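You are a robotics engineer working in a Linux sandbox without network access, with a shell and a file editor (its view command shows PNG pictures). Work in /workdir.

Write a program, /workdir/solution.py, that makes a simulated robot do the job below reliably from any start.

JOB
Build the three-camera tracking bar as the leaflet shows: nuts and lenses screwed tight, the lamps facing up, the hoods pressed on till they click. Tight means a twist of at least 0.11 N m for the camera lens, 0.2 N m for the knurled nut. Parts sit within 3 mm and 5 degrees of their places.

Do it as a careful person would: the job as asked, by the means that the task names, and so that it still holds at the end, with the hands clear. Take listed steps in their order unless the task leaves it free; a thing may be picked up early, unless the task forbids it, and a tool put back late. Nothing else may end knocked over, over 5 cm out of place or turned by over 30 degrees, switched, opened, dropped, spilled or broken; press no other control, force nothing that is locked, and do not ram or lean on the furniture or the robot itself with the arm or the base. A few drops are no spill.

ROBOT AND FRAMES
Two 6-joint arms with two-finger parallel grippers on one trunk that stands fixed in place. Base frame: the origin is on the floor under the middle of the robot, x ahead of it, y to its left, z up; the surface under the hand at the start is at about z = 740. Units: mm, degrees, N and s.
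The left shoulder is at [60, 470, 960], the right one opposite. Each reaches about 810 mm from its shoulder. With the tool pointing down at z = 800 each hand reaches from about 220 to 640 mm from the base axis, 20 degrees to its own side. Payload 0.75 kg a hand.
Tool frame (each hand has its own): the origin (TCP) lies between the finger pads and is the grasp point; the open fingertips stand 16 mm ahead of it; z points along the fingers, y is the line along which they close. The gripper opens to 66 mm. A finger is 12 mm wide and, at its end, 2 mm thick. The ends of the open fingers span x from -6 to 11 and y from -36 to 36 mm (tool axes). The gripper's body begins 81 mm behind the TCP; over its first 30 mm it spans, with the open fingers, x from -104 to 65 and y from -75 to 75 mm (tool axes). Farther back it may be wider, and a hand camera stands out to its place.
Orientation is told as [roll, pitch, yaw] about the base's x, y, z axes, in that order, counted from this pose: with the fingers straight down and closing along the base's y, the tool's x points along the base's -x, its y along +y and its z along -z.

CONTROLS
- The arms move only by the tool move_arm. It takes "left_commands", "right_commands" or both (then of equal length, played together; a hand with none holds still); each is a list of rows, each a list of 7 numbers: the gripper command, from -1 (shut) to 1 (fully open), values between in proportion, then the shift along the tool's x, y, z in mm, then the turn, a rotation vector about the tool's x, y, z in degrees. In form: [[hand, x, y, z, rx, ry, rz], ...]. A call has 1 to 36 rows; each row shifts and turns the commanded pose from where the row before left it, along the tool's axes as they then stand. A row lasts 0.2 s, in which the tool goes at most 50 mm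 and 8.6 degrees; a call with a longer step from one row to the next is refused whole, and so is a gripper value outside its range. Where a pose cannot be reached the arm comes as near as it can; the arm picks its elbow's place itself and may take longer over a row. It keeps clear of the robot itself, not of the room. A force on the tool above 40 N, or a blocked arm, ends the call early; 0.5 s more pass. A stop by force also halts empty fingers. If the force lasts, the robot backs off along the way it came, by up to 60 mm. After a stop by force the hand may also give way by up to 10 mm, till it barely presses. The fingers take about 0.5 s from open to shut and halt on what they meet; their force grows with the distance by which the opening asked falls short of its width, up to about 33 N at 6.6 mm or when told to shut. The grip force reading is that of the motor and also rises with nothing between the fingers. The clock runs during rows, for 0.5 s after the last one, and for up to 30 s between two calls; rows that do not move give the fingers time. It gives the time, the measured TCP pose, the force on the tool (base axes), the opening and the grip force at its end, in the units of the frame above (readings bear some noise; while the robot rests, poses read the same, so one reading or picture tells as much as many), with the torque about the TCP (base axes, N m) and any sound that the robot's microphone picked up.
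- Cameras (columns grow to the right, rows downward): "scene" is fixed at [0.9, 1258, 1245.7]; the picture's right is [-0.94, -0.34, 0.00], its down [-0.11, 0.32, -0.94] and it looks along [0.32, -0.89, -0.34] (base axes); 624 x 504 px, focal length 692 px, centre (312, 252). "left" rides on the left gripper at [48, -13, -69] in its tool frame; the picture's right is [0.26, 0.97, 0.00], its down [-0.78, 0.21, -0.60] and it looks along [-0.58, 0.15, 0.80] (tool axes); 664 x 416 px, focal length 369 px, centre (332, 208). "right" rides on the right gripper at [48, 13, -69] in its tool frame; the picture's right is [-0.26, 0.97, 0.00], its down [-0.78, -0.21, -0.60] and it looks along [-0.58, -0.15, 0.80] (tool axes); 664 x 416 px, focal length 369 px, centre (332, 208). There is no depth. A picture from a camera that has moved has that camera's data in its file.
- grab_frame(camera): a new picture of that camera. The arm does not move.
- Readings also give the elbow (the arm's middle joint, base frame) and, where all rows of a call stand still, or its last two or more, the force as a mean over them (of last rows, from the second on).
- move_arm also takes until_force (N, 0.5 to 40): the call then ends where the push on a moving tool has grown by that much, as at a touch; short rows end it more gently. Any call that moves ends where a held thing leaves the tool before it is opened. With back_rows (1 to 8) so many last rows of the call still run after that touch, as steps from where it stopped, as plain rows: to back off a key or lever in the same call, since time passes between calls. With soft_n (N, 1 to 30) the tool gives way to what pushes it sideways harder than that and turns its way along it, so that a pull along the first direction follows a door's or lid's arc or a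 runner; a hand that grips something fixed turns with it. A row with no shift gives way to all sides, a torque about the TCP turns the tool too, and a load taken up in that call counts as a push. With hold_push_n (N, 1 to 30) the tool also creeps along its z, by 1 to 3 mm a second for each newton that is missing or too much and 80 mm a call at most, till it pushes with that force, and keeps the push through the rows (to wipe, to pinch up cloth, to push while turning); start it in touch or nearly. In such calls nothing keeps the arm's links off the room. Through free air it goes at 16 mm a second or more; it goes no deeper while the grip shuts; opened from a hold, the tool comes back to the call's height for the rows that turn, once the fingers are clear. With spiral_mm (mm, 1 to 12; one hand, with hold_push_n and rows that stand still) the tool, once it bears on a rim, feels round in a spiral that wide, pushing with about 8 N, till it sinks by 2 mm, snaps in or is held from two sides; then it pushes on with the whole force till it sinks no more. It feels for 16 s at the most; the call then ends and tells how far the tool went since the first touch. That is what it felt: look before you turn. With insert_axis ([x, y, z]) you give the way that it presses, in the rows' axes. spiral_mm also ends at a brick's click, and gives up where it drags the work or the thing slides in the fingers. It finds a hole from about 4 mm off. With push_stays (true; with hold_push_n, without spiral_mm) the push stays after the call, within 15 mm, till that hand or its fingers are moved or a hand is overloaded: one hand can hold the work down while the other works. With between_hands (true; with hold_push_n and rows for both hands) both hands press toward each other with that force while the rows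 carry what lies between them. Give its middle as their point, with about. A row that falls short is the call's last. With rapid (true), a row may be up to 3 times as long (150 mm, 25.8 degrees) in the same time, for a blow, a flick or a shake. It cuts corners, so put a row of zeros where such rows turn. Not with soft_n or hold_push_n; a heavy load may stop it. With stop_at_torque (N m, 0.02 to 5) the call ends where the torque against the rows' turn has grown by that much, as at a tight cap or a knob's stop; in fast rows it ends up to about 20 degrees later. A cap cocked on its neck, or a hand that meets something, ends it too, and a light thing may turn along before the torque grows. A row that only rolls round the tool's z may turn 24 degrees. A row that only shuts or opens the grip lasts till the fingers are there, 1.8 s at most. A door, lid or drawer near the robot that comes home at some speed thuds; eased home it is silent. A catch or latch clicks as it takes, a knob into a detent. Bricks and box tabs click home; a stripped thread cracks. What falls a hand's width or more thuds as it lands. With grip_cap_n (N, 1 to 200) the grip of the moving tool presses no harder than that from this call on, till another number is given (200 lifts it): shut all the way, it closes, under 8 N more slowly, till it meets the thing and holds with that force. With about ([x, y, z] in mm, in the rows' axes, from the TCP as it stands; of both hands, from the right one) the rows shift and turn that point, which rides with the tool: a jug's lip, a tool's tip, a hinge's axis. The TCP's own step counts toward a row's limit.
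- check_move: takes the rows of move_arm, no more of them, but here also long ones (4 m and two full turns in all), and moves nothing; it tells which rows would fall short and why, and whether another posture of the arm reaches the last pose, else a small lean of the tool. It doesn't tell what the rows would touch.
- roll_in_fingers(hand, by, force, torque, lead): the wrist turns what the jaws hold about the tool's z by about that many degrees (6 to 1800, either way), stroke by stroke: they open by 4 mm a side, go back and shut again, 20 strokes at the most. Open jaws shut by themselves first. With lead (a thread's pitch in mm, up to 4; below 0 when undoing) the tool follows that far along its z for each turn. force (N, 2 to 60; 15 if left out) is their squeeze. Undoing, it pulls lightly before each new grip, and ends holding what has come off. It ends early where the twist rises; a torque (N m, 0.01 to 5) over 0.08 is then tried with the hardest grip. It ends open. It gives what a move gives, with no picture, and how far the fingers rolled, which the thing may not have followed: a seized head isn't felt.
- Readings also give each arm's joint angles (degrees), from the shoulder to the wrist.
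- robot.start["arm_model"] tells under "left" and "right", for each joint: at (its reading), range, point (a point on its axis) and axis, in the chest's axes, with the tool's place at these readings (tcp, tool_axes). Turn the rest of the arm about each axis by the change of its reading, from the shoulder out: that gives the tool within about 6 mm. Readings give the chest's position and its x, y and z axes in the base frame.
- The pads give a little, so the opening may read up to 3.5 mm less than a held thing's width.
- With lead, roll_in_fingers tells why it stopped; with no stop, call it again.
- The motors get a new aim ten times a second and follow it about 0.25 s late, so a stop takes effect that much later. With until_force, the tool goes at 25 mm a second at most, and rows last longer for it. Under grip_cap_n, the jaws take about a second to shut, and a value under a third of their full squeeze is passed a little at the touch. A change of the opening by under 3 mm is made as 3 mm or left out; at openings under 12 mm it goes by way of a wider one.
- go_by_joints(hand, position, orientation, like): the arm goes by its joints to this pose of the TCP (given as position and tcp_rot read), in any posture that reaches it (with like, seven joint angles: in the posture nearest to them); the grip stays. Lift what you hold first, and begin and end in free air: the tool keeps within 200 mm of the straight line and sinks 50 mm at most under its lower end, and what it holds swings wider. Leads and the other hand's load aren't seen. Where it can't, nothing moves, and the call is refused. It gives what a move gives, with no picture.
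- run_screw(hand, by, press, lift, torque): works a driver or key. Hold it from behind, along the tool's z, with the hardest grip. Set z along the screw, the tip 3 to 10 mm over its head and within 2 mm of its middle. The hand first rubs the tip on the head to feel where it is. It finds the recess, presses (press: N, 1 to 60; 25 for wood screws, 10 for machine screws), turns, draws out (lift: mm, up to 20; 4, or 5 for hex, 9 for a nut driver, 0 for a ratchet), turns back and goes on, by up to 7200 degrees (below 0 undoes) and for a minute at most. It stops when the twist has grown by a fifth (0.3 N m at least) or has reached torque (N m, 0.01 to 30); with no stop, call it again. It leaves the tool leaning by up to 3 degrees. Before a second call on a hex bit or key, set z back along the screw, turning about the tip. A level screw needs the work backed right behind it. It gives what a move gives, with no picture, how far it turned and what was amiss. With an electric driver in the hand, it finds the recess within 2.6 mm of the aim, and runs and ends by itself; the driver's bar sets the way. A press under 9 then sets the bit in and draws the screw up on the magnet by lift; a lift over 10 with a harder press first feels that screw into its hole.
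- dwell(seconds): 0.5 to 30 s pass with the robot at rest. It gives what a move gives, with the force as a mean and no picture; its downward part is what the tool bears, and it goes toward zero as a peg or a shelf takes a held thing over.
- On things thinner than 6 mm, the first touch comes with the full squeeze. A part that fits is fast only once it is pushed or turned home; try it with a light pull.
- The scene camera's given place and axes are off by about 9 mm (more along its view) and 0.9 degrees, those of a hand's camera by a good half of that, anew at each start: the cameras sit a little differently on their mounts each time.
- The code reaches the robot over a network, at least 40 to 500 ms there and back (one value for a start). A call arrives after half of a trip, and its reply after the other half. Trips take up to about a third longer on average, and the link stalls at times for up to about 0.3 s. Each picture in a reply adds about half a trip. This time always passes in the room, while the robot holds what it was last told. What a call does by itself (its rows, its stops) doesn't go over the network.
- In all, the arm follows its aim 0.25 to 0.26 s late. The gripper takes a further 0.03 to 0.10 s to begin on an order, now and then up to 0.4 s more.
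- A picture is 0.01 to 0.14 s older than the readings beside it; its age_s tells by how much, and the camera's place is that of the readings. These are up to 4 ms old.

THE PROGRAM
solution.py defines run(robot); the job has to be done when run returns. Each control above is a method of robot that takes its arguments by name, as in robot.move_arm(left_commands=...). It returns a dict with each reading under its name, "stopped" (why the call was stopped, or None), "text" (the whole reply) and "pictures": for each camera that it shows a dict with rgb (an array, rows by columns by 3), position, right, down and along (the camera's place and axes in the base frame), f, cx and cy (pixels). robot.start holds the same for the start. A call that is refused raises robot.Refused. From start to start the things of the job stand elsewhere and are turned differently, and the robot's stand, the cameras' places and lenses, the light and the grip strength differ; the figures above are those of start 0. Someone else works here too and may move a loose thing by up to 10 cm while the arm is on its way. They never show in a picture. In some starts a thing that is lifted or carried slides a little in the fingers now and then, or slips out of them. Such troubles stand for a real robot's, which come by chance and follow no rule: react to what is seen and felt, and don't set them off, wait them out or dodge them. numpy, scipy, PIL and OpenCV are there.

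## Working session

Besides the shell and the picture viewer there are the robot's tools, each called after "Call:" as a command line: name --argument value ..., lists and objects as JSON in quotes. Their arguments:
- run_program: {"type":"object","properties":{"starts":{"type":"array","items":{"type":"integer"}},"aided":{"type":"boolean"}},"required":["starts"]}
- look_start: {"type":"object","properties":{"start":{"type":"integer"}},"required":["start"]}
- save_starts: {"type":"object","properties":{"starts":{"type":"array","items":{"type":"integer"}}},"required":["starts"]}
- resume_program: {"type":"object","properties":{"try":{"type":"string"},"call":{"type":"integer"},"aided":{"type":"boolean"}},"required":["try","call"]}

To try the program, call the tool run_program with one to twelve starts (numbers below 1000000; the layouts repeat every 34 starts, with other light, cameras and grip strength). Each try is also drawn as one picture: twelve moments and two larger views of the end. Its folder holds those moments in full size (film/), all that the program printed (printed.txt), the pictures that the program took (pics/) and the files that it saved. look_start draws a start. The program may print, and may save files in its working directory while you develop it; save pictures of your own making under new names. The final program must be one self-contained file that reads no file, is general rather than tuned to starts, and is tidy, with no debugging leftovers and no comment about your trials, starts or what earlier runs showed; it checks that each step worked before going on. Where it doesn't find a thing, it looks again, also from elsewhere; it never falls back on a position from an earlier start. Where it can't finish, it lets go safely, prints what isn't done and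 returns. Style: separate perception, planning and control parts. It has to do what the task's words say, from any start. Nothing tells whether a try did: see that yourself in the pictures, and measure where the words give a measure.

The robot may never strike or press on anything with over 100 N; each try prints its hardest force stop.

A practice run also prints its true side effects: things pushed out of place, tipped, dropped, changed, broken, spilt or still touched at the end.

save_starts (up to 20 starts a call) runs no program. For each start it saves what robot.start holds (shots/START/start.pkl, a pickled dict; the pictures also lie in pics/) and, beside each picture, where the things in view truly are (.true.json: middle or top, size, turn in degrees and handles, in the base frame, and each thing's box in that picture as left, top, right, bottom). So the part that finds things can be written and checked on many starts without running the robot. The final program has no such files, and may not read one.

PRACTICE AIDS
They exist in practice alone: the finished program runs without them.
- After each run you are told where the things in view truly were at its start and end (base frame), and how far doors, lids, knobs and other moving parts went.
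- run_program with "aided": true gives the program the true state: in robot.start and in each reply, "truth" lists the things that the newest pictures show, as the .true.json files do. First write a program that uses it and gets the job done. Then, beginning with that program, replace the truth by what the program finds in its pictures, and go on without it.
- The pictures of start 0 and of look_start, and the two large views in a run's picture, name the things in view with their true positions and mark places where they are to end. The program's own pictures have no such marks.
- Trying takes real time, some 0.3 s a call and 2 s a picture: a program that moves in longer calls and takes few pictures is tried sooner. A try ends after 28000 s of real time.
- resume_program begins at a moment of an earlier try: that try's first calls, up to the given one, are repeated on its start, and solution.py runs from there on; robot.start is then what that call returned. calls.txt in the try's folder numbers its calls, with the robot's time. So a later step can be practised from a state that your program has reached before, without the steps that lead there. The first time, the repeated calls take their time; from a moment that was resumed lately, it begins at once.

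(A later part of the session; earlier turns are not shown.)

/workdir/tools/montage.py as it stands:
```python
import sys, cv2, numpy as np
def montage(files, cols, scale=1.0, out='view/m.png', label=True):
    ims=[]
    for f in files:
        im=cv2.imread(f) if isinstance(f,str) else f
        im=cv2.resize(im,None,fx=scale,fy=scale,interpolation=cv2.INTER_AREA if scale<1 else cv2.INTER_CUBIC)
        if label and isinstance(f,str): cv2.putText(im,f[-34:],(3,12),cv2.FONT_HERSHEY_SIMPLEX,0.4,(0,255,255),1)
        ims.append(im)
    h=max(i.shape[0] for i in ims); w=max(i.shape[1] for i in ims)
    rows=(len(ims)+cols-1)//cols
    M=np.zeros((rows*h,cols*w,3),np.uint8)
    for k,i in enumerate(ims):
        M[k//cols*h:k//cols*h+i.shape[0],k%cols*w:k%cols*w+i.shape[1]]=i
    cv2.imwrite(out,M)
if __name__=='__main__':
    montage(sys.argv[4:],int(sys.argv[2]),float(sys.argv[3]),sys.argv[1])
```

View /workdir/view/l1.png

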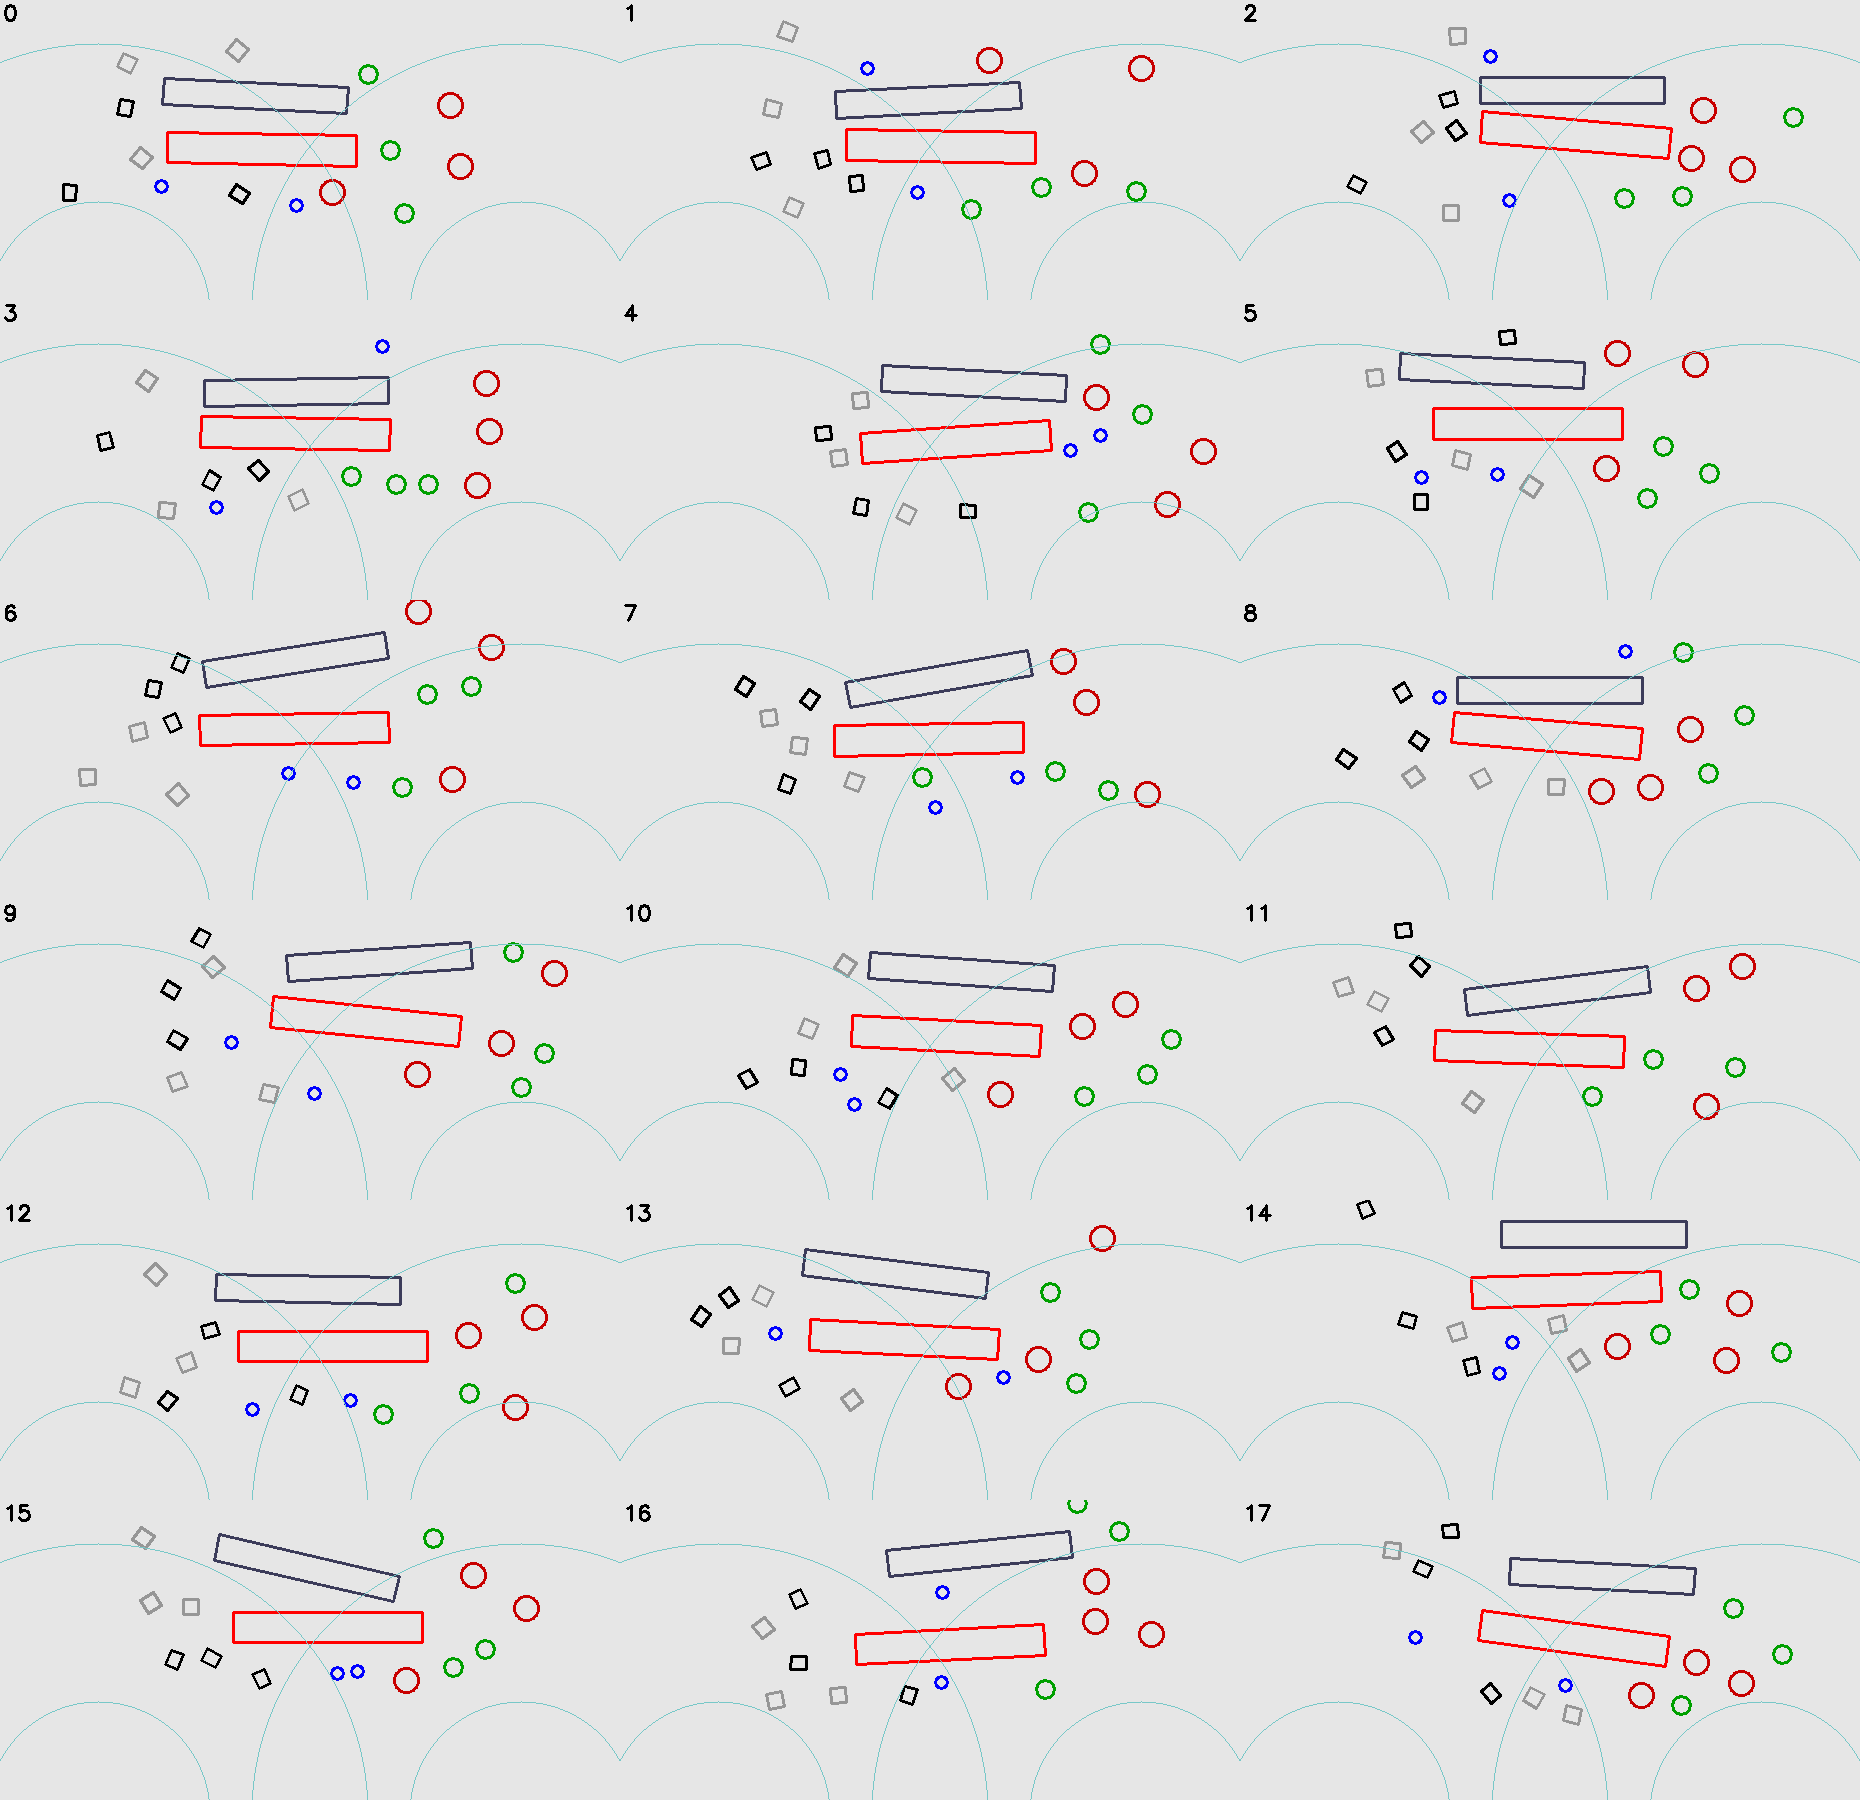

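View /workdir/view/l2.png

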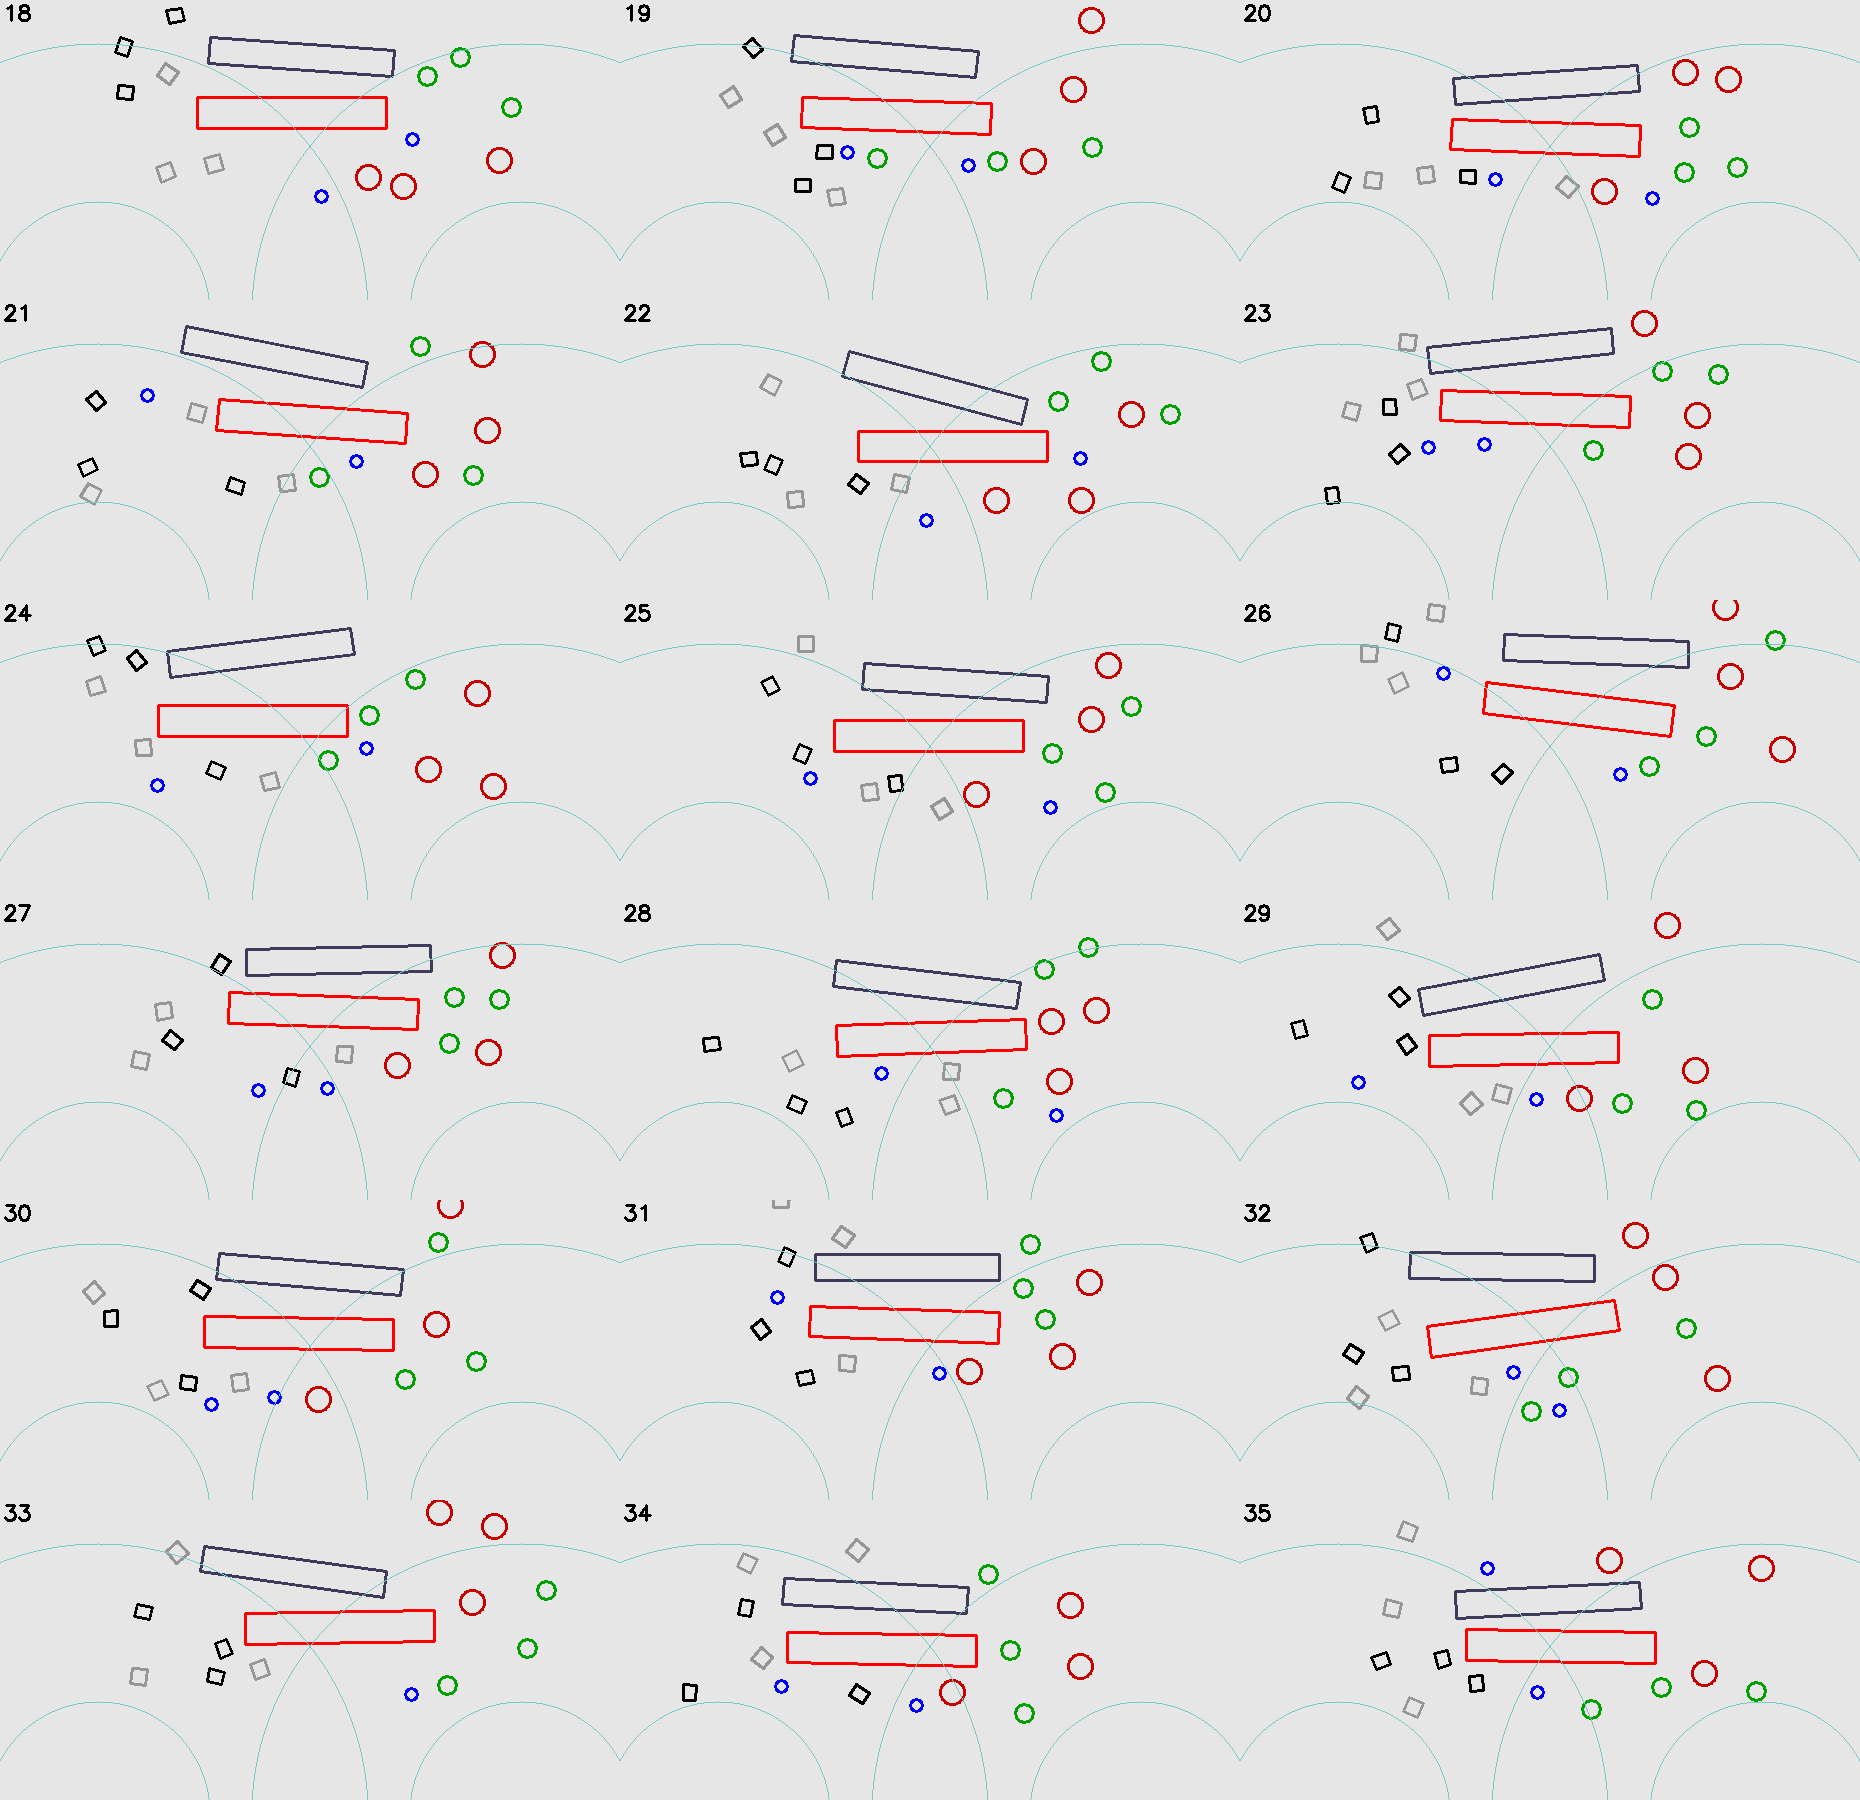

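```bash
cd /workdir; cat > solution.py <<'E'
import numpy as np, pickle, os, sys, time
from scipy.spatial.transform import Rotation as Rot
R0=np.diag([-1.,1,-1])
def rpy(a): return Rot.from_euler('xyz',a,degrees=True).as_matrix()@R0
def run(robot):
    print(os.getcwd(), os.listdir('.'), sys.version, os.cpu_count(), [a for a in dir(robot) if not a.startswith('_')])
    print(os.path.exists('/workdir/tools'))
    st=robot.start
    print(st.keys())
    cmd={h:(np.array(st[h+'_position']),rpy(st[h+'_tcp_rot'])) for h in('left','right')}
    log=[]
    def go(h,p,R,g=1,**kw):
        p0,Ra=cmd[h]; p=np.array(p,float)
        rv=Rot.from_matrix(Ra.T@R).as_rotvec()
        n=int(max(1,np.ceil(np.linalg.norm(p-p0)/30),np.ceil(np.degrees(np.linalg.norm(rv))/7)))
        rows=[];Rc=Ra
        for i in range(n):
            rows.append([g,*(Rc.T@(p-p0)/n),*np.degrees(rv/n)]);Rc=Rc@Rot.from_rotvec(rv/n).as_matrix()
        rows=[[float(v) for v in r] for r in rows]
        t=time.time()
        r=robot.move_arm(**{h+'_commands':rows},**kw)
        cmd[h]=(p,R)
        print('GO',h,p,np.round(Rot.from_matrix(R@R0).as_euler('xyz',degrees=True),1),'->',r[h+'_position'],r[h+'_tcp_rot'],r[h+'_ft_force'],r['stopped'],list(r.get('pictures',{})),round(time.time()-t,2))
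        return r
    r=go('left',[450,230,1000],rpy([0,-10,0]))
    print(r['text']); print(r.keys()); print(r.get('truth'))
    t=time.time();r=robot.grab_frame(camera='left');print(r['text'],r.keys(),time.time()-t)
    for p,a in [([560,200,960],[0,-30,0]),([600,200,930],[0,-40,0]),([620,260,930],[0,-40,0]),([620,140,930],[0,-40,0]),([600,140,880],[0,-40,0]),([600,240,880],[0,-40,0])]:
        go('left',p,rpy(a)); robot.grab_frame(camera='left')
    robot.grab_frame(camera='scene')
    go('left',[450,230,1000],rpy([0,-10,0]))
    for i in range(3):
        go('left',[450,230,1000],rpy([0,-10,0]))
    r=robot.check_move(left_commands=[[1,-400,0,0,0,0,0]]);print(r)
    r=robot.dwell(seconds=1);print(r['text'])
E
```

```text
(no output)
```

Call:
run_program --starts '[0]' --aided true

```text
start 0: the program ran to its end; ended at 18 s after 21 calls; force stops 0; side effects: none; picture: runs/003_start0/film.png
truly, at the start (base frame, mm): tracker chassis middle [424.0, 107.0, 770.0], turned -91.0 degrees; tracker cover middle [542.0, 121.0, 758.0], turned 87.0 degrees; tracker camera middle [404.0, 374.0, 758.0], turned -39.0 degrees; lamp ring middle [590.0, -131.0, 745.0], turned 26.0 degrees; tracker camera middle [615.0, 406.0, 758.0], turned -26.0 degrees; lamp ring middle [282.0, -210.0, 745.0], turned 139.0 degrees; tracker camera middle [643.0, 161.0, 758.0], turned 141.0 degrees; lamp ring middle [421.0, -179.0, 745.0], turned -154.0 degrees; camera lens middle [515.0, 410.0, 754.0], turned -10.0 degrees; lens hood middle [327.0, -50.0, 758.0], turned 59.0 degrees; camera lens middle [327.0, 534.0, 754.0], turned 178.0 degrees; lens hood middle [522.0, -312.0, 758.0], turned 26.0 degrees; camera lens middle [324.0, 156.0, 754.0], turned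 -124.0 degrees; lens hood middle [385.0, -335.0, 758.0], turned -90.0 degrees; knurled nut middle [299.0, 31.0, 748.0], turned 46.0 degrees; knurled nut middle [341.0, 329.0, 748.0], turned -160.0 degrees
truly, at the end (base frame, mm): tracker chassis middle [424.0, 107.0, 770.0], turned -91.0 degrees; tracker cover middle [542.0, 121.0, 758.0], turned 87.0 degrees; tracker camera middle [404.0, 374.0, 758.0], turned -39.0 degrees; lamp ring middle [590.0, -131.0, 745.0], turned 26.0 degrees; tracker camera middle [615.0, 406.0, 758.0], turned -26.0 degrees; lamp ring middle [282.0, -210.0, 745.0], turned 139.0 degrees; tracker camera middle [643.0, 161.0, 758.0], turned 141.0 degrees; lamp ring middle [421.0, -179.0, 745.0], turned -154.0 degrees; camera lens middle [515.0, 410.0, 754.0], turned -10.0 degrees; lens hood middle [327.0, -50.0, 758.0], turned 59.0 degrees; camera lens middle [327.0, 534.0, 754.0], turned 178.0 degrees; lens hood middle [522.0, -312.0, 758.0], turned 26.0 degrees; camera lens middle [324.0, 156.0, 754.0], turned -124.0 degrees; lens hood middle [385.0, -335.0, 758.0], turned -90.0 degrees; knurled nut middle [299.0, 31.0, 748.0], turned 46.0 degrees; knurled nut middle [341.0, 329.0, 748.0], turned -160.0 degrees
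 26.0, 'tilt': 0, 'foot_top_z': [740.0, 751.0]}, {'name': 'tracker camera', 'centre': [615.0, 406.0, 758.0], 'size': [34.0, 34.0, 37.0], 'yaw': -26.0, 'tilt': 0, 'foot_top_z': [740.0, 777.0]}, {'name': 'lamp ring', 'centre': [282.0, -210.0, 745.0], 'size': [43.0, 43.0, 11.0], 'yaw': 139.0, 'tilt': 0, 'foot_top_z': [740.0, 751.0]}, {'name': 'tracker camera', 'centre': [643.0, 161.0, 758.0], 'size': [34.0, 34.0, 37.0], 'yaw': 141.0, 'tilt': 0, 'foot_top_z': [740.0, 777.0]}, {'name': 'lamp ring', 'centre': [421.0, -179.0, 745.0], 'size': [43.0, 43.0, 11.0], 'yaw': -154.0, 'tilt': 0, 'foot_top_z': [740.0, 751.0]}, {'name': 'camera lens', 'centre': [515.0, 410.0, 754.0], 'size': [28.0, 28.0, 34.0], 'yaw': -10.0, 'tilt': 90, 'foot_top_z': [740.0, 768.0]}, {'name': 'lens hood', 'centre': [327.0, -50.0, 758.0], 'size': [55.0, 55.0, 36.0], 'yaw': 59.0, 'tilt': 0, 'foot_top_z': [740.0, 776.0]}, {'name': 'camera lens', 'centre': [327.0, 534.0, 754.0], 'size': [28.0, 28.0, 34.0], 'yaw': 178.0, 'tilt': 90, 'foot_top_z': [740.0, 768.0]}, {'name': 'lens hood', 'centre': [522.0, -312.0, 758.0], 'size': [55.0, 55.0, 36.0], 'yaw': 26.0, 'tilt': 0, 'foot_top_z': [740.0, 776.0]}, {'name': 'camera lens', 'centre': [324.0, 156.0, 754.0], 'size': [28.0, 28.0, 34.0], 'yaw': -124.0, 'tilt': 90, 'foot_top_z': [740.0, 768.0]}, {'name': 'lens hood', 'centre': [385.0, -335.0, 758.0], 'size': [55.0, 55.0, 36.0], 'yaw': -90.0, 'tilt': 0, 'foot_top_z': [740.0, 776.0]}, {'name': 'knurled nut', 'centre': [299.0, 31.0, 748.0], 'size': [27.0, 27.0, 16.0], 'yaw': 46.0, 'tilt': 0, 'foot_top_z': [740.0, 756.0]}, {'name': 'knurled nut', 'centre': [341.0, 329.0, 748.0], 'size': [27.0, 27.0, 16.0], 'yaw': -160.0, 'tilt': 0, 'foot_top_z': [740.0, 756.0]}], 'pictures': {}}
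t: 17.8
left_position: [449.2, 233.4, 990.4]
left_tcp_rot: [0.6, -9.1, 0.3]
left_ft_force: [1.1, -0.7, -3.9]
left_mean force: [0.74, -0.2, -3.82]
left_moment: [-0.02, -0.07, 0.08]
left_opening: 66.0
left_finger_force: 0.0
left_joint angles: [33.7, 14.8, 0.0, 84.3, -5.8, 73.9, 35.3]
left_elbow: [170.9, 396.1, 1234.8]
right_position: [286.8, -24.9, 1051.9]
right_tcp_rot: [-1.0, 0.6, 0.5]
right_ft_force: [-1.1, -1.4, -0.7]
right_mean force: [-1.06, -2.1, -1.01]
right_moment: [0.06, -0.03, 0.04]
right_opening: 66.0
right_finger_force: 0.1
right_joint angles: [63.0, 32.8, 0.0, 43.3, 0.1, 105.1, 62.4]
right_elbow: [157.1, -281.2, 1179.9]
chest position: [-0.0, -0.0, 959.9]
chest axes: [[1.0, 0.0, 0.0], [0.0, 1.0, 0.0], [0.0, 0.0, 1.0]]
```

```bash
cd /workdir; ls runs/*/ runs/*/pics; cut -c1-400 runs/003_start0/printed.txt | head -120; cat runs/003_start0/calls.txt | cut -c1-200
```

```text
runs/003_start0/:
calls.txt
film
film.png
pics
printed.txt
solution.py

runs/003_start0/pics:
000_left.json
000_left.png
000_right.json
000_right.png
000_scene.json
000_scene.png
002_left.json
002_left.png
004_left.json
004_left.png
006_left.json
006_left.png
009_left.json
009_left.png
011_left.json
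011_left.png
013_left.json
013_left.png
015_left.json
015_left.png
016_scene.json
016_scene.png
/workdir/runs/003_start0 ['.link', 'solution.py', 'printed.txt', 'pics'] 3.13.15 (main, Aug  5 2026, 12:25:43) [GCC 15.3.0] 2 ['Refused', 'start']
True
dict_keys(['stopped', 'text', 't', 'left_position', 'left_tcp_rot', 'left_ft_force', 'left_moment', 'left_opening', 'left_finger_force', 'left_joint angles', 'left_elbow', 'right_position', 'right_tcp_rot', 'right_ft_force', 'right_moment', 'right_opening', 'right_finger_force', 'right_joint angles', 'right_elbow', 'chest position', 'chest axes', 'truth', 'pictures', 'arm_model'])
GO left [ 450.  230. 1000.] [  0. -10.   0.] -> [444.8, 231.0, 999.5] [-0.2, -9.5, -0.1] [-8.2, 4.1, -2.0] None [] 1.04
t: 1.2
left_position: [444.8, 231.0, 999.5]
left_tcp_rot: [-0.2, -9.5, -0.1]
left_ft_force: [-8.2, 4.1, -2.0]
left_moment: [-0.05, 0.13, 0.09]
left_opening: 66.0
left_finger_force: 0.1
left_joint angles: [34.1, 13.5, 0.0, 84.4, -5.4, 74.2, 35.1]
left_elbow: [166.0, 397.9, 1238.1]
right_position: [286.7, -25.1, 1051.6]
right_tcp_rot: [-1.1, 0.6, 0.5]
right_ft_force: [-2.8, -6.1, -3.2]
right_moment: [0.06, -0.03, -0.02]
right_opening: 66.0
right_finger_force: 0.2
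right_joint angles: [63.0, 32.8, 0.0, 43.5, 0.1, 105.0, 62.4]
right_elbow: [157.1, -281.2, 1179.9]
left joints allow a turn about the tool's z of: [210.0, -140.0]
chest position: [-0.0, -0.0, 959.9]
chest axes: [[1.0, 0.0, 0.0], [0.0, 1.0, 0.0], [0.0, 0.0, 1.0]]
dict_keys(['stopped', 'text', 't', 'left_position', 'left_tcp_rot', 'left_ft_force', 'left_moment', 'left_opening', 'left_finger_force', 'left_joint angles', 'left_elbow', 'right_position', 'right_tcp_rot', 'right_ft_force', 'right_moment', 'right_opening', 'right_finger_force', 'right_joint angles', 'right_elbow', "left joints allow a turn about the tool's z of", 'chest position', 'chest axes', '
[{'name': 'tracker chassis', 'centre': [424.0, 107.0, 770.0], 'size': [420.0, 68.0, 60.0], 'yaw': -91.0, 'tilt': 0, 'foot_top_z': [740.0, 800.0]}, {'name': 'tracker cover', 'centre': [542.0, 121.0, 758.0], 'size': [410.0, 58.0, 36.0], 'yaw': 87.0, 'tilt': 0, 'foot_top_z': [740.0, 776.0]}, {'name': 'tracker camera', 'centre': [404.0, 374.0, 758.0], 'size': [34.0, 34.0, 37.0], 'yaw': -39.0, 'tilt': 
taken dict_keys(['stopped', 'text', 'taken', 'truth', 'pictures']) 0.920323371887207
GO left [560. 200. 960.] [  0. -30.   0.] -> [556.2, 199.6, 959.3] [0.4, -29.1, -0.6] [-8.5, 5.2, -1.7] None [] 0.88
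GO left [600. 200. 930.] [  0. -40.   0.] -> [600.8, 196.7, 936.0] [-0.7, -39.9, 0.3] [1.1, -0.4, 2.7] None [] 0.95
GO left [620. 260. 930.] [  0. -40.   0.] -> [621.2, 258.5, 919.9] [0.1, -38.8, 0.3] [10.6, -6.0, -1.6] None [] 1.03
GO left [620. 140. 930.] [  0. -40.   0.] -> [618.4, 141.1, 928.8] [0.2, -39.4, -0.4] [-11.7, 7.8, 0.2] None [] 1.3
GO left [600. 140. 880.] [  0. -40.   0.] -> [602.2, 139.6, 882.4] [-0.3, -39.8, 0.4] [3.5, -3.4, 1.8] None [] 0.89
GO left [600. 240. 880.] [  0. -40.   0.] -> [600.2, 238.6, 869.7] [-0.1, -38.9, 0.6] [9.1, -5.8, -3.2] None [] 1.32
GO left [ 450.  230. 1000.] [  0. -10.   0.] -> [449.6, 233.9, 988.8] [0.7, -9.1, 0.3] [0.2, 0.2, -4.2] None [] 1.59
GO left [ 450.  230. 1000.] [  0. -10.   0.] -> [449.0, 233.8, 989.4] [0.7, -8.9, 0.3] [0.0, 0.1, -4.5] None [] 0.63
GO left [ 450.  230. 1000.] [  0. -10.   0.] -> [449.1, 233.7, 989.7] [0.7, -9.0, 0.3] [1.0, 0.2, -4.3] None [] 0.61
GO left [ 450.  230. 1000.] [  0. -10.   0.] -> [449.1, 233.6, 989.8] [0.7, -9.0, 0.3] [1.1, -0.3, -4.5] None [] 0.52
{'stopped': None, 'text': 'left hand would fall short: row 1 (row 1: the arm is stretched; short by 262.0 mm and 0.0 degrees; no clear posture reaches the last pose from here)', 'left hand would fall short': 'row 1 (row 1: the arm is stretched; short by 262.0 mm and 0.0 degrees; no clear posture reaches the last pose from here)', 'truth': [{'name': 'tracker chassis', 'centre': [424.0, 107.0, 770.0
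t: 17.8
left_position: [449.2, 233.4, 990.4]
left_tcp_rot: [0.6, -9.1, 0.3]
left_ft_force: [1.1, -0.7, -3.9]
left_mean force: [0.74, -0.2, -3.82]
left_moment: [-0.02, -0.07, 0.08]
left_opening: 66.0
left_finger_force: 0.0
left_joint angles: [33.7, 14.8, 0.0, 84.3, -5.8, 73.9, 35.3]
left_elbow: [170.9, 396.1, 1234.8]
right_position: [286.8, -24.9, 1051.9]
right_tcp_rot: [-1.0, 0.6, 0.5]
right_ft_force: [-1.1, -1.4, -0.7]
right_mean force: [-1.06, -2.1, -1.01]
right_moment: [0.06, -0.03, 0.04]
right_opening: 66.0
right_finger_force: 0.1
right_joint angles: [63.0, 32.8, 0.0, 43.3, 0.1, 105.1, 62.4]
right_elbow: [157.1, -281.2, 1179.9]
chest position: [-0.0, -0.0, 959.9]
chest axes: [[1.0, 0.0, 0.0], [0.0, 1.0, 0.0], [0.0, 0.0, 1.0]]
1 1.2 s move_arm
2 1.4 s grab_frame
3 3.2 s move_arm
4 3.3 s grab_frame
5 4.5 s move_arm
6 4.6 s grab_frame
7 6.0 s move_arm
8 6.2 s grab_frame
9 7.8 s move_arm
10 7.9 s grab_frame
11 9.1 s move_arm
12 9.2 s grab_frame
13 10.8 s move_arm
14 11.0 s grab_frame
15 11.2 s grab_frame
16 13.4 s move_arm
17 14.3 s move_arm
18 15.1 s move_arm
19 16.0 s move_arm
20 16.2 s check_move
21 17.8 s dwell
```

```bash
cd /workdir; python3 - <<'E'
import cv2,sys
sys.path.insert(0,'tools')
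from montage import montage
ims=[cv2.imread(f'runs/003_start0/pics/{n}_left.png')[::-1,::-1].copy() for n in ['004','006','009','011','013','015']]
montage(ims,2,1.5,'view/m.png')
E
```

```text
(no output)
```

View /workdir/view/m.png

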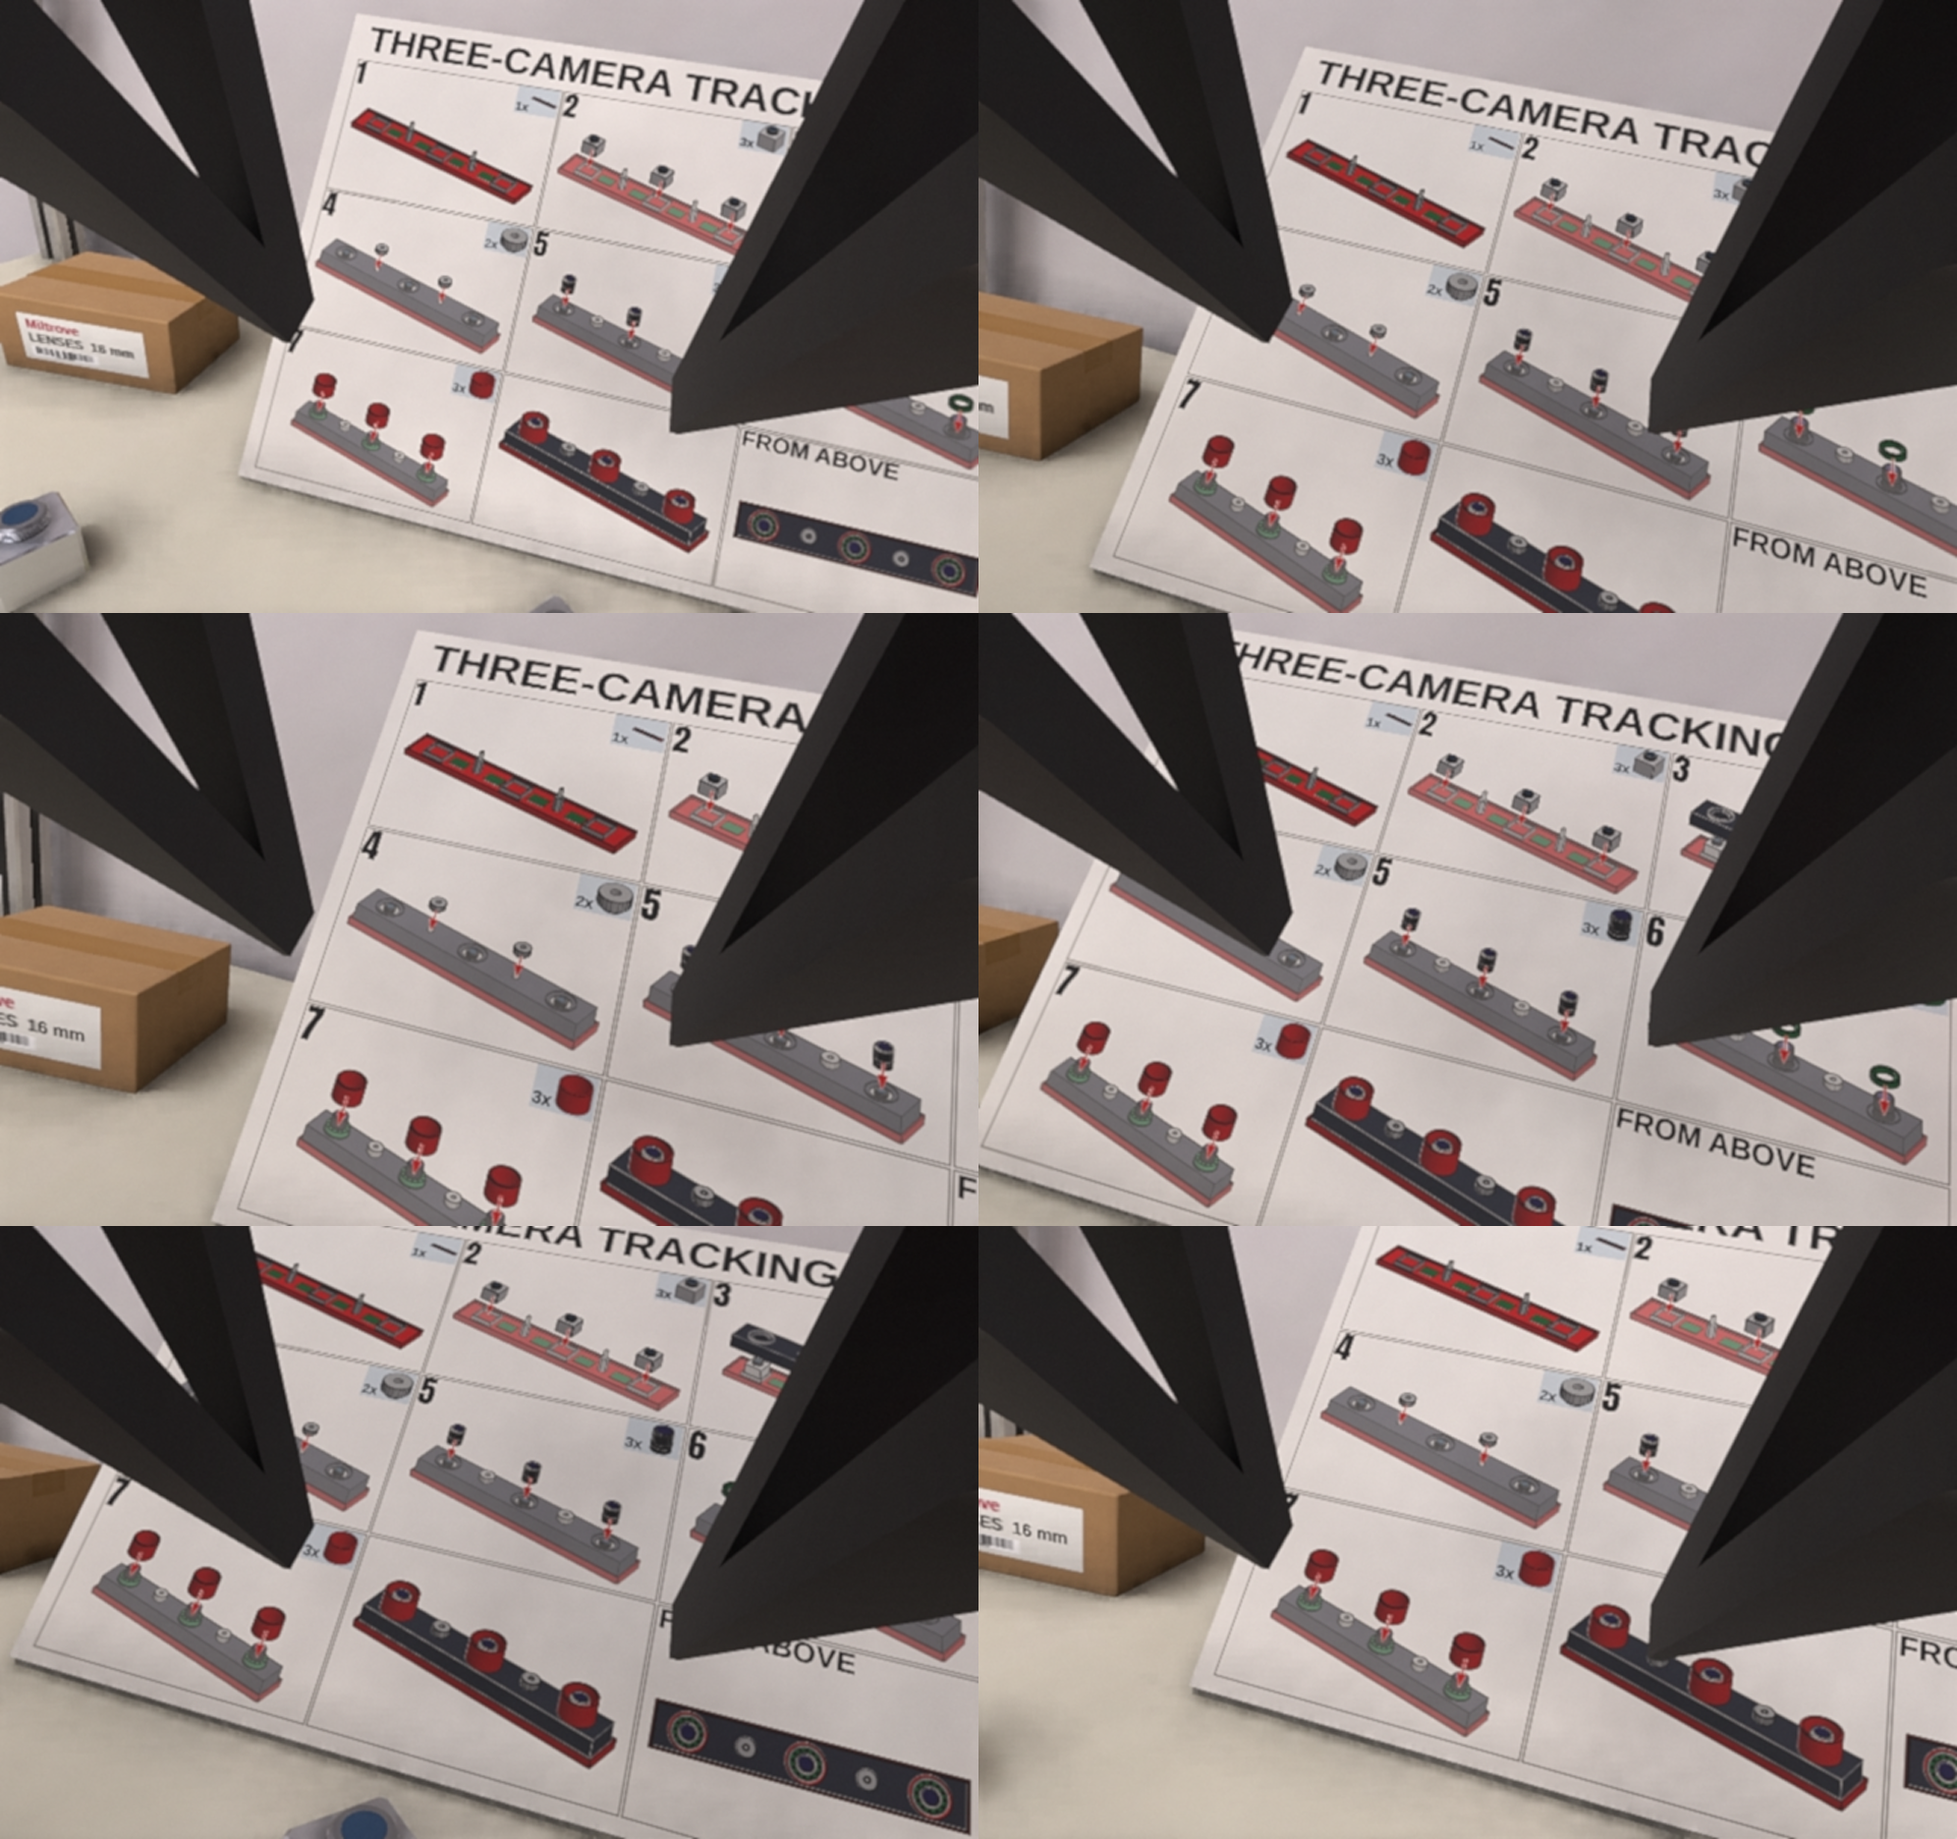

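```bash
cd /workdir; mkdir -p dev
cat > dev/base.py <<'E'
import numpy as np, pickle, time
from scipy.spatial.transform import Rotation as Rot
R0=np.diag([-1.,1,-1])
def rpy(a): return Rot.from_euler('xyz',a,degrees=True).as_matrix()@R0
def torpy(R): return Rot.from_matrix(R@R0).as_euler('xyz',degrees=True)
def T_(R,p):
    T=np.eye(4);T[:3,:3]=R;T[:3,3]=p;return T
def rv(v): return Rot.from_rotvec(v).as_matrix()
def logR(R): return Rot.from_matrix(R).as_rotvec()
IDX=[0,1,3,4,5,6]
class Kin:
    def __init__(s,m,chest=(0,0,960)):
        s.at=np.array(m['at'])[IDX];s.pt=np.array(m['point'])[IDX]+chest;s.ax=np.array(m['axis'])[IDX];s.ax/=np.linalg.norm(s.ax,axis=1)[:,None]
        u,_,v=np.linalg.svd(np.array(m['tool_axes']).T);s.T0=T_(u@v,np.array(m['tcp'])+chest);s.rng=np.array(m['range'])[IDX]
    def fk(s,q,jac=False):
        T=np.eye(4);A=[];P=[]
        for i in range(6):
            A.append(T[:3,:3]@s.ax[i]);P.append(T[:3,:3]@s.pt[i]+T[:3,3])
            R=rv(s.ax[i]*np.radians(q[i]-s.at[i]));T=T@T_(R,s.pt[i]-R@s.pt[i])
        T=T@s.T0
        if not jac: return T
        A=np.array(A);P=np.array(P)
        return T,np.vstack([np.cross(A,T[:3,3]-P).T,A.T])
    def ik(s,T,q):
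        q=np.array(q,float)
        for i in range(30):
            C,J=s.fk(q,True);e=np.r_[T[:3,3]-C[:3,3],logR(T[:3,:3]@C[:3,:3].T)]
            d=np.degrees(np.linalg.solve(J,e));q+=d/max(1,abs(d).max()/15)
            if abs(d).max()<1e-4:break
        return q
class Rec:
    def __init__(s,robot): s.r=robot;s.start=robot.start;s.Refused=robot.Refused;s.log=[('start',{},robot.start)]
    def __getattr__(s,n):
        def f(**k):
            r=getattr(s.r,n)(**k);s.log.append((n,k,r));return r
        return f
    def note(s,*a): s.log.append(('note',{},a))
    def save(s): pickle.dump(s.log,open('log.pkl','wb'))
class Simple:
    def __init__(s,robot,h):
        s.robot=robot;s.h=h;st=robot.start;s.last=st;s.cmd=s.pose();s.g=1
    def pose(s): return T_(rpy(s.last[s.h+'_tcp_rot']),s.last[s.h+'_position'])
    def q(s): return np.array(s.last[s.h+'_joint angles'])[IDX]
    def go(s,T,step=30,astep=7,hold=0,g=None,**kw):
        if g is not None: s.g=g
        d=T[:3,3]-s.cmd[:3,3];w=logR(s.cmd[:3,:3].T@T[:3,:3])
        n=int(max(1,np.ceil(np.linalg.norm(d)/step),np.ceil(np.degrees(np.linalg.norm(w))/astep)))
        rows=[];Rc=s.cmd[:3,:3]
        for i in range(n):
            rows.append([s.g,*(Rc.T@d/n),*np.degrees(w/n)]);Rc=Rc@rv(w/n)
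        rows+=[[s.g,0,0,0,0,0,0]]*hold
        rows=[[float(v) for v in r] for r in rows]
        for i in range(0,len(rows),36):
            s.last=s.robot.move_arm(**{s.h+'_commands':rows[i:i+36]},**kw)
        s.cmd=T.copy();s.robot.note('cmd',s.h,T.copy())
        return s.last
    def to(s,p,a,**kw): return s.go(T_(rpy(a),p),**kw)
E
cat > solution.py <<'E'
import sys; sys.path.insert(0,'/workdir/dev')
from base import *
def run(robot):
    robot=Rec(robot)
    try:
        L=Simple(robot,'left');K=Kin(robot.start['arm_model']['left'])
        for P in ([420,130,860],[350,350,860]):
            L.to(P,[0,0,0])
            q0=K.ik(L.cmd,L.q())
            for j in range(6):
                s=[.25,.25,.4,.6,.6,.6][j]
                for k in [1,2,3,4,6,5,4,3,2,1,0,-2,-1,0]:
                    q=q0.copy();q[j]+=k*s
                    L.go(K.fk(q))
            L.last=robot.dwell(seconds=3);robot.note('cmd','left',L.cmd.copy())
            L.last=robot.dwell(seconds=10);robot.note('cmd','left',L.cmd.copy())
    finally: robot.save()
E
```

```text
(no output)
```

Call:
run_program --starts '[0]'

```text
start 0: the program ran to its end; ended at 181 s after 174 calls; force stops 0; side effects: none; picture: runs/004_start0/film.png
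truly, at the start (base frame, mm): tracker chassis middle [424.0, 107.0, 770.0], turned -91.0 degrees; tracker cover middle [542.0, 121.0, 758.0], turned 87.0 degrees; tracker camera middle [404.0, 374.0, 758.0], turned -39.0 degrees; lamp ring middle [590.0, -131.0, 745.0], turned 26.0 degrees; tracker camera middle [615.0, 406.0, 758.0], turned -26.0 degrees; lamp ring middle [282.0, -210.0, 745.0], turned 139.0 degrees; tracker camera middle [643.0, 161.0, 758.0], turned 141.0 degrees; lamp ring middle [421.0, -179.0, 745.0], turned -154.0 degrees; camera lens middle [515.0, 410.0, 754.0], turned -10.0 degrees; lens hood middle [327.0, -50.0, 758.0], turned 59.0 degrees; camera lens middle [327.0, 534.0, 754.0], turned 178.0 degrees; lens hood middle [522.0, -312.0, 758.0], turned 26.0 degrees; camera lens middle [324.0, 156.0, 754.0], turned -124.0 degrees; lens hood middle [385.0, -335.0, 758.0], turned -90.0 degrees; knurled nut middle [299.0, 31.0, 748.0], turned 46.0 degrees; knurled nut middle [341.0, 329.0, 748.0], turned -160.0 degrees
truly, at the end (base frame, mm): tracker chassis middle [424.0, 107.0, 770.0], turned -91.0 degrees; tracker cover middle [542.0, 121.0, 758.0], turned 87.0 degrees; tracker camera middle [404.0, 374.0, 758.0], turned -39.0 degrees; lamp ring middle [590.0, -131.0, 745.0], turned 26.0 degrees; tracker camera middle [615.0, 406.0, 758.0], turned -26.0 degrees; lamp ring middle [282.0, -210.0, 745.0], turned 139.0 degrees; tracker camera middle [643.0, 161.0, 758.0], turned 141.0 degrees; lamp ring middle [421.0, -179.0, 745.0], turned -154.0 degrees; camera lens middle [515.0, 410.0, 754.0], turned -10.0 degrees; lens hood middle [327.0, -50.0, 758.0], turned 59.0 degrees; camera lens middle [327.0, 534.0, 754.0], turned 178.0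 degrees; lens hood middle [522.0, -312.0, 758.0], turned 26.0 degrees; camera lens middle [324.0, 156.0, 754.0], turned -124.0 degrees; lens hood middle [385.0, -335.0, 758.0], turned -90.0 degrees; knurled nut middle [299.0, 31.0, 748.0], turned 46.0 degrees; knurled nut middle [341.0, 329.0, 748.0], turned -160.0 degrees
```

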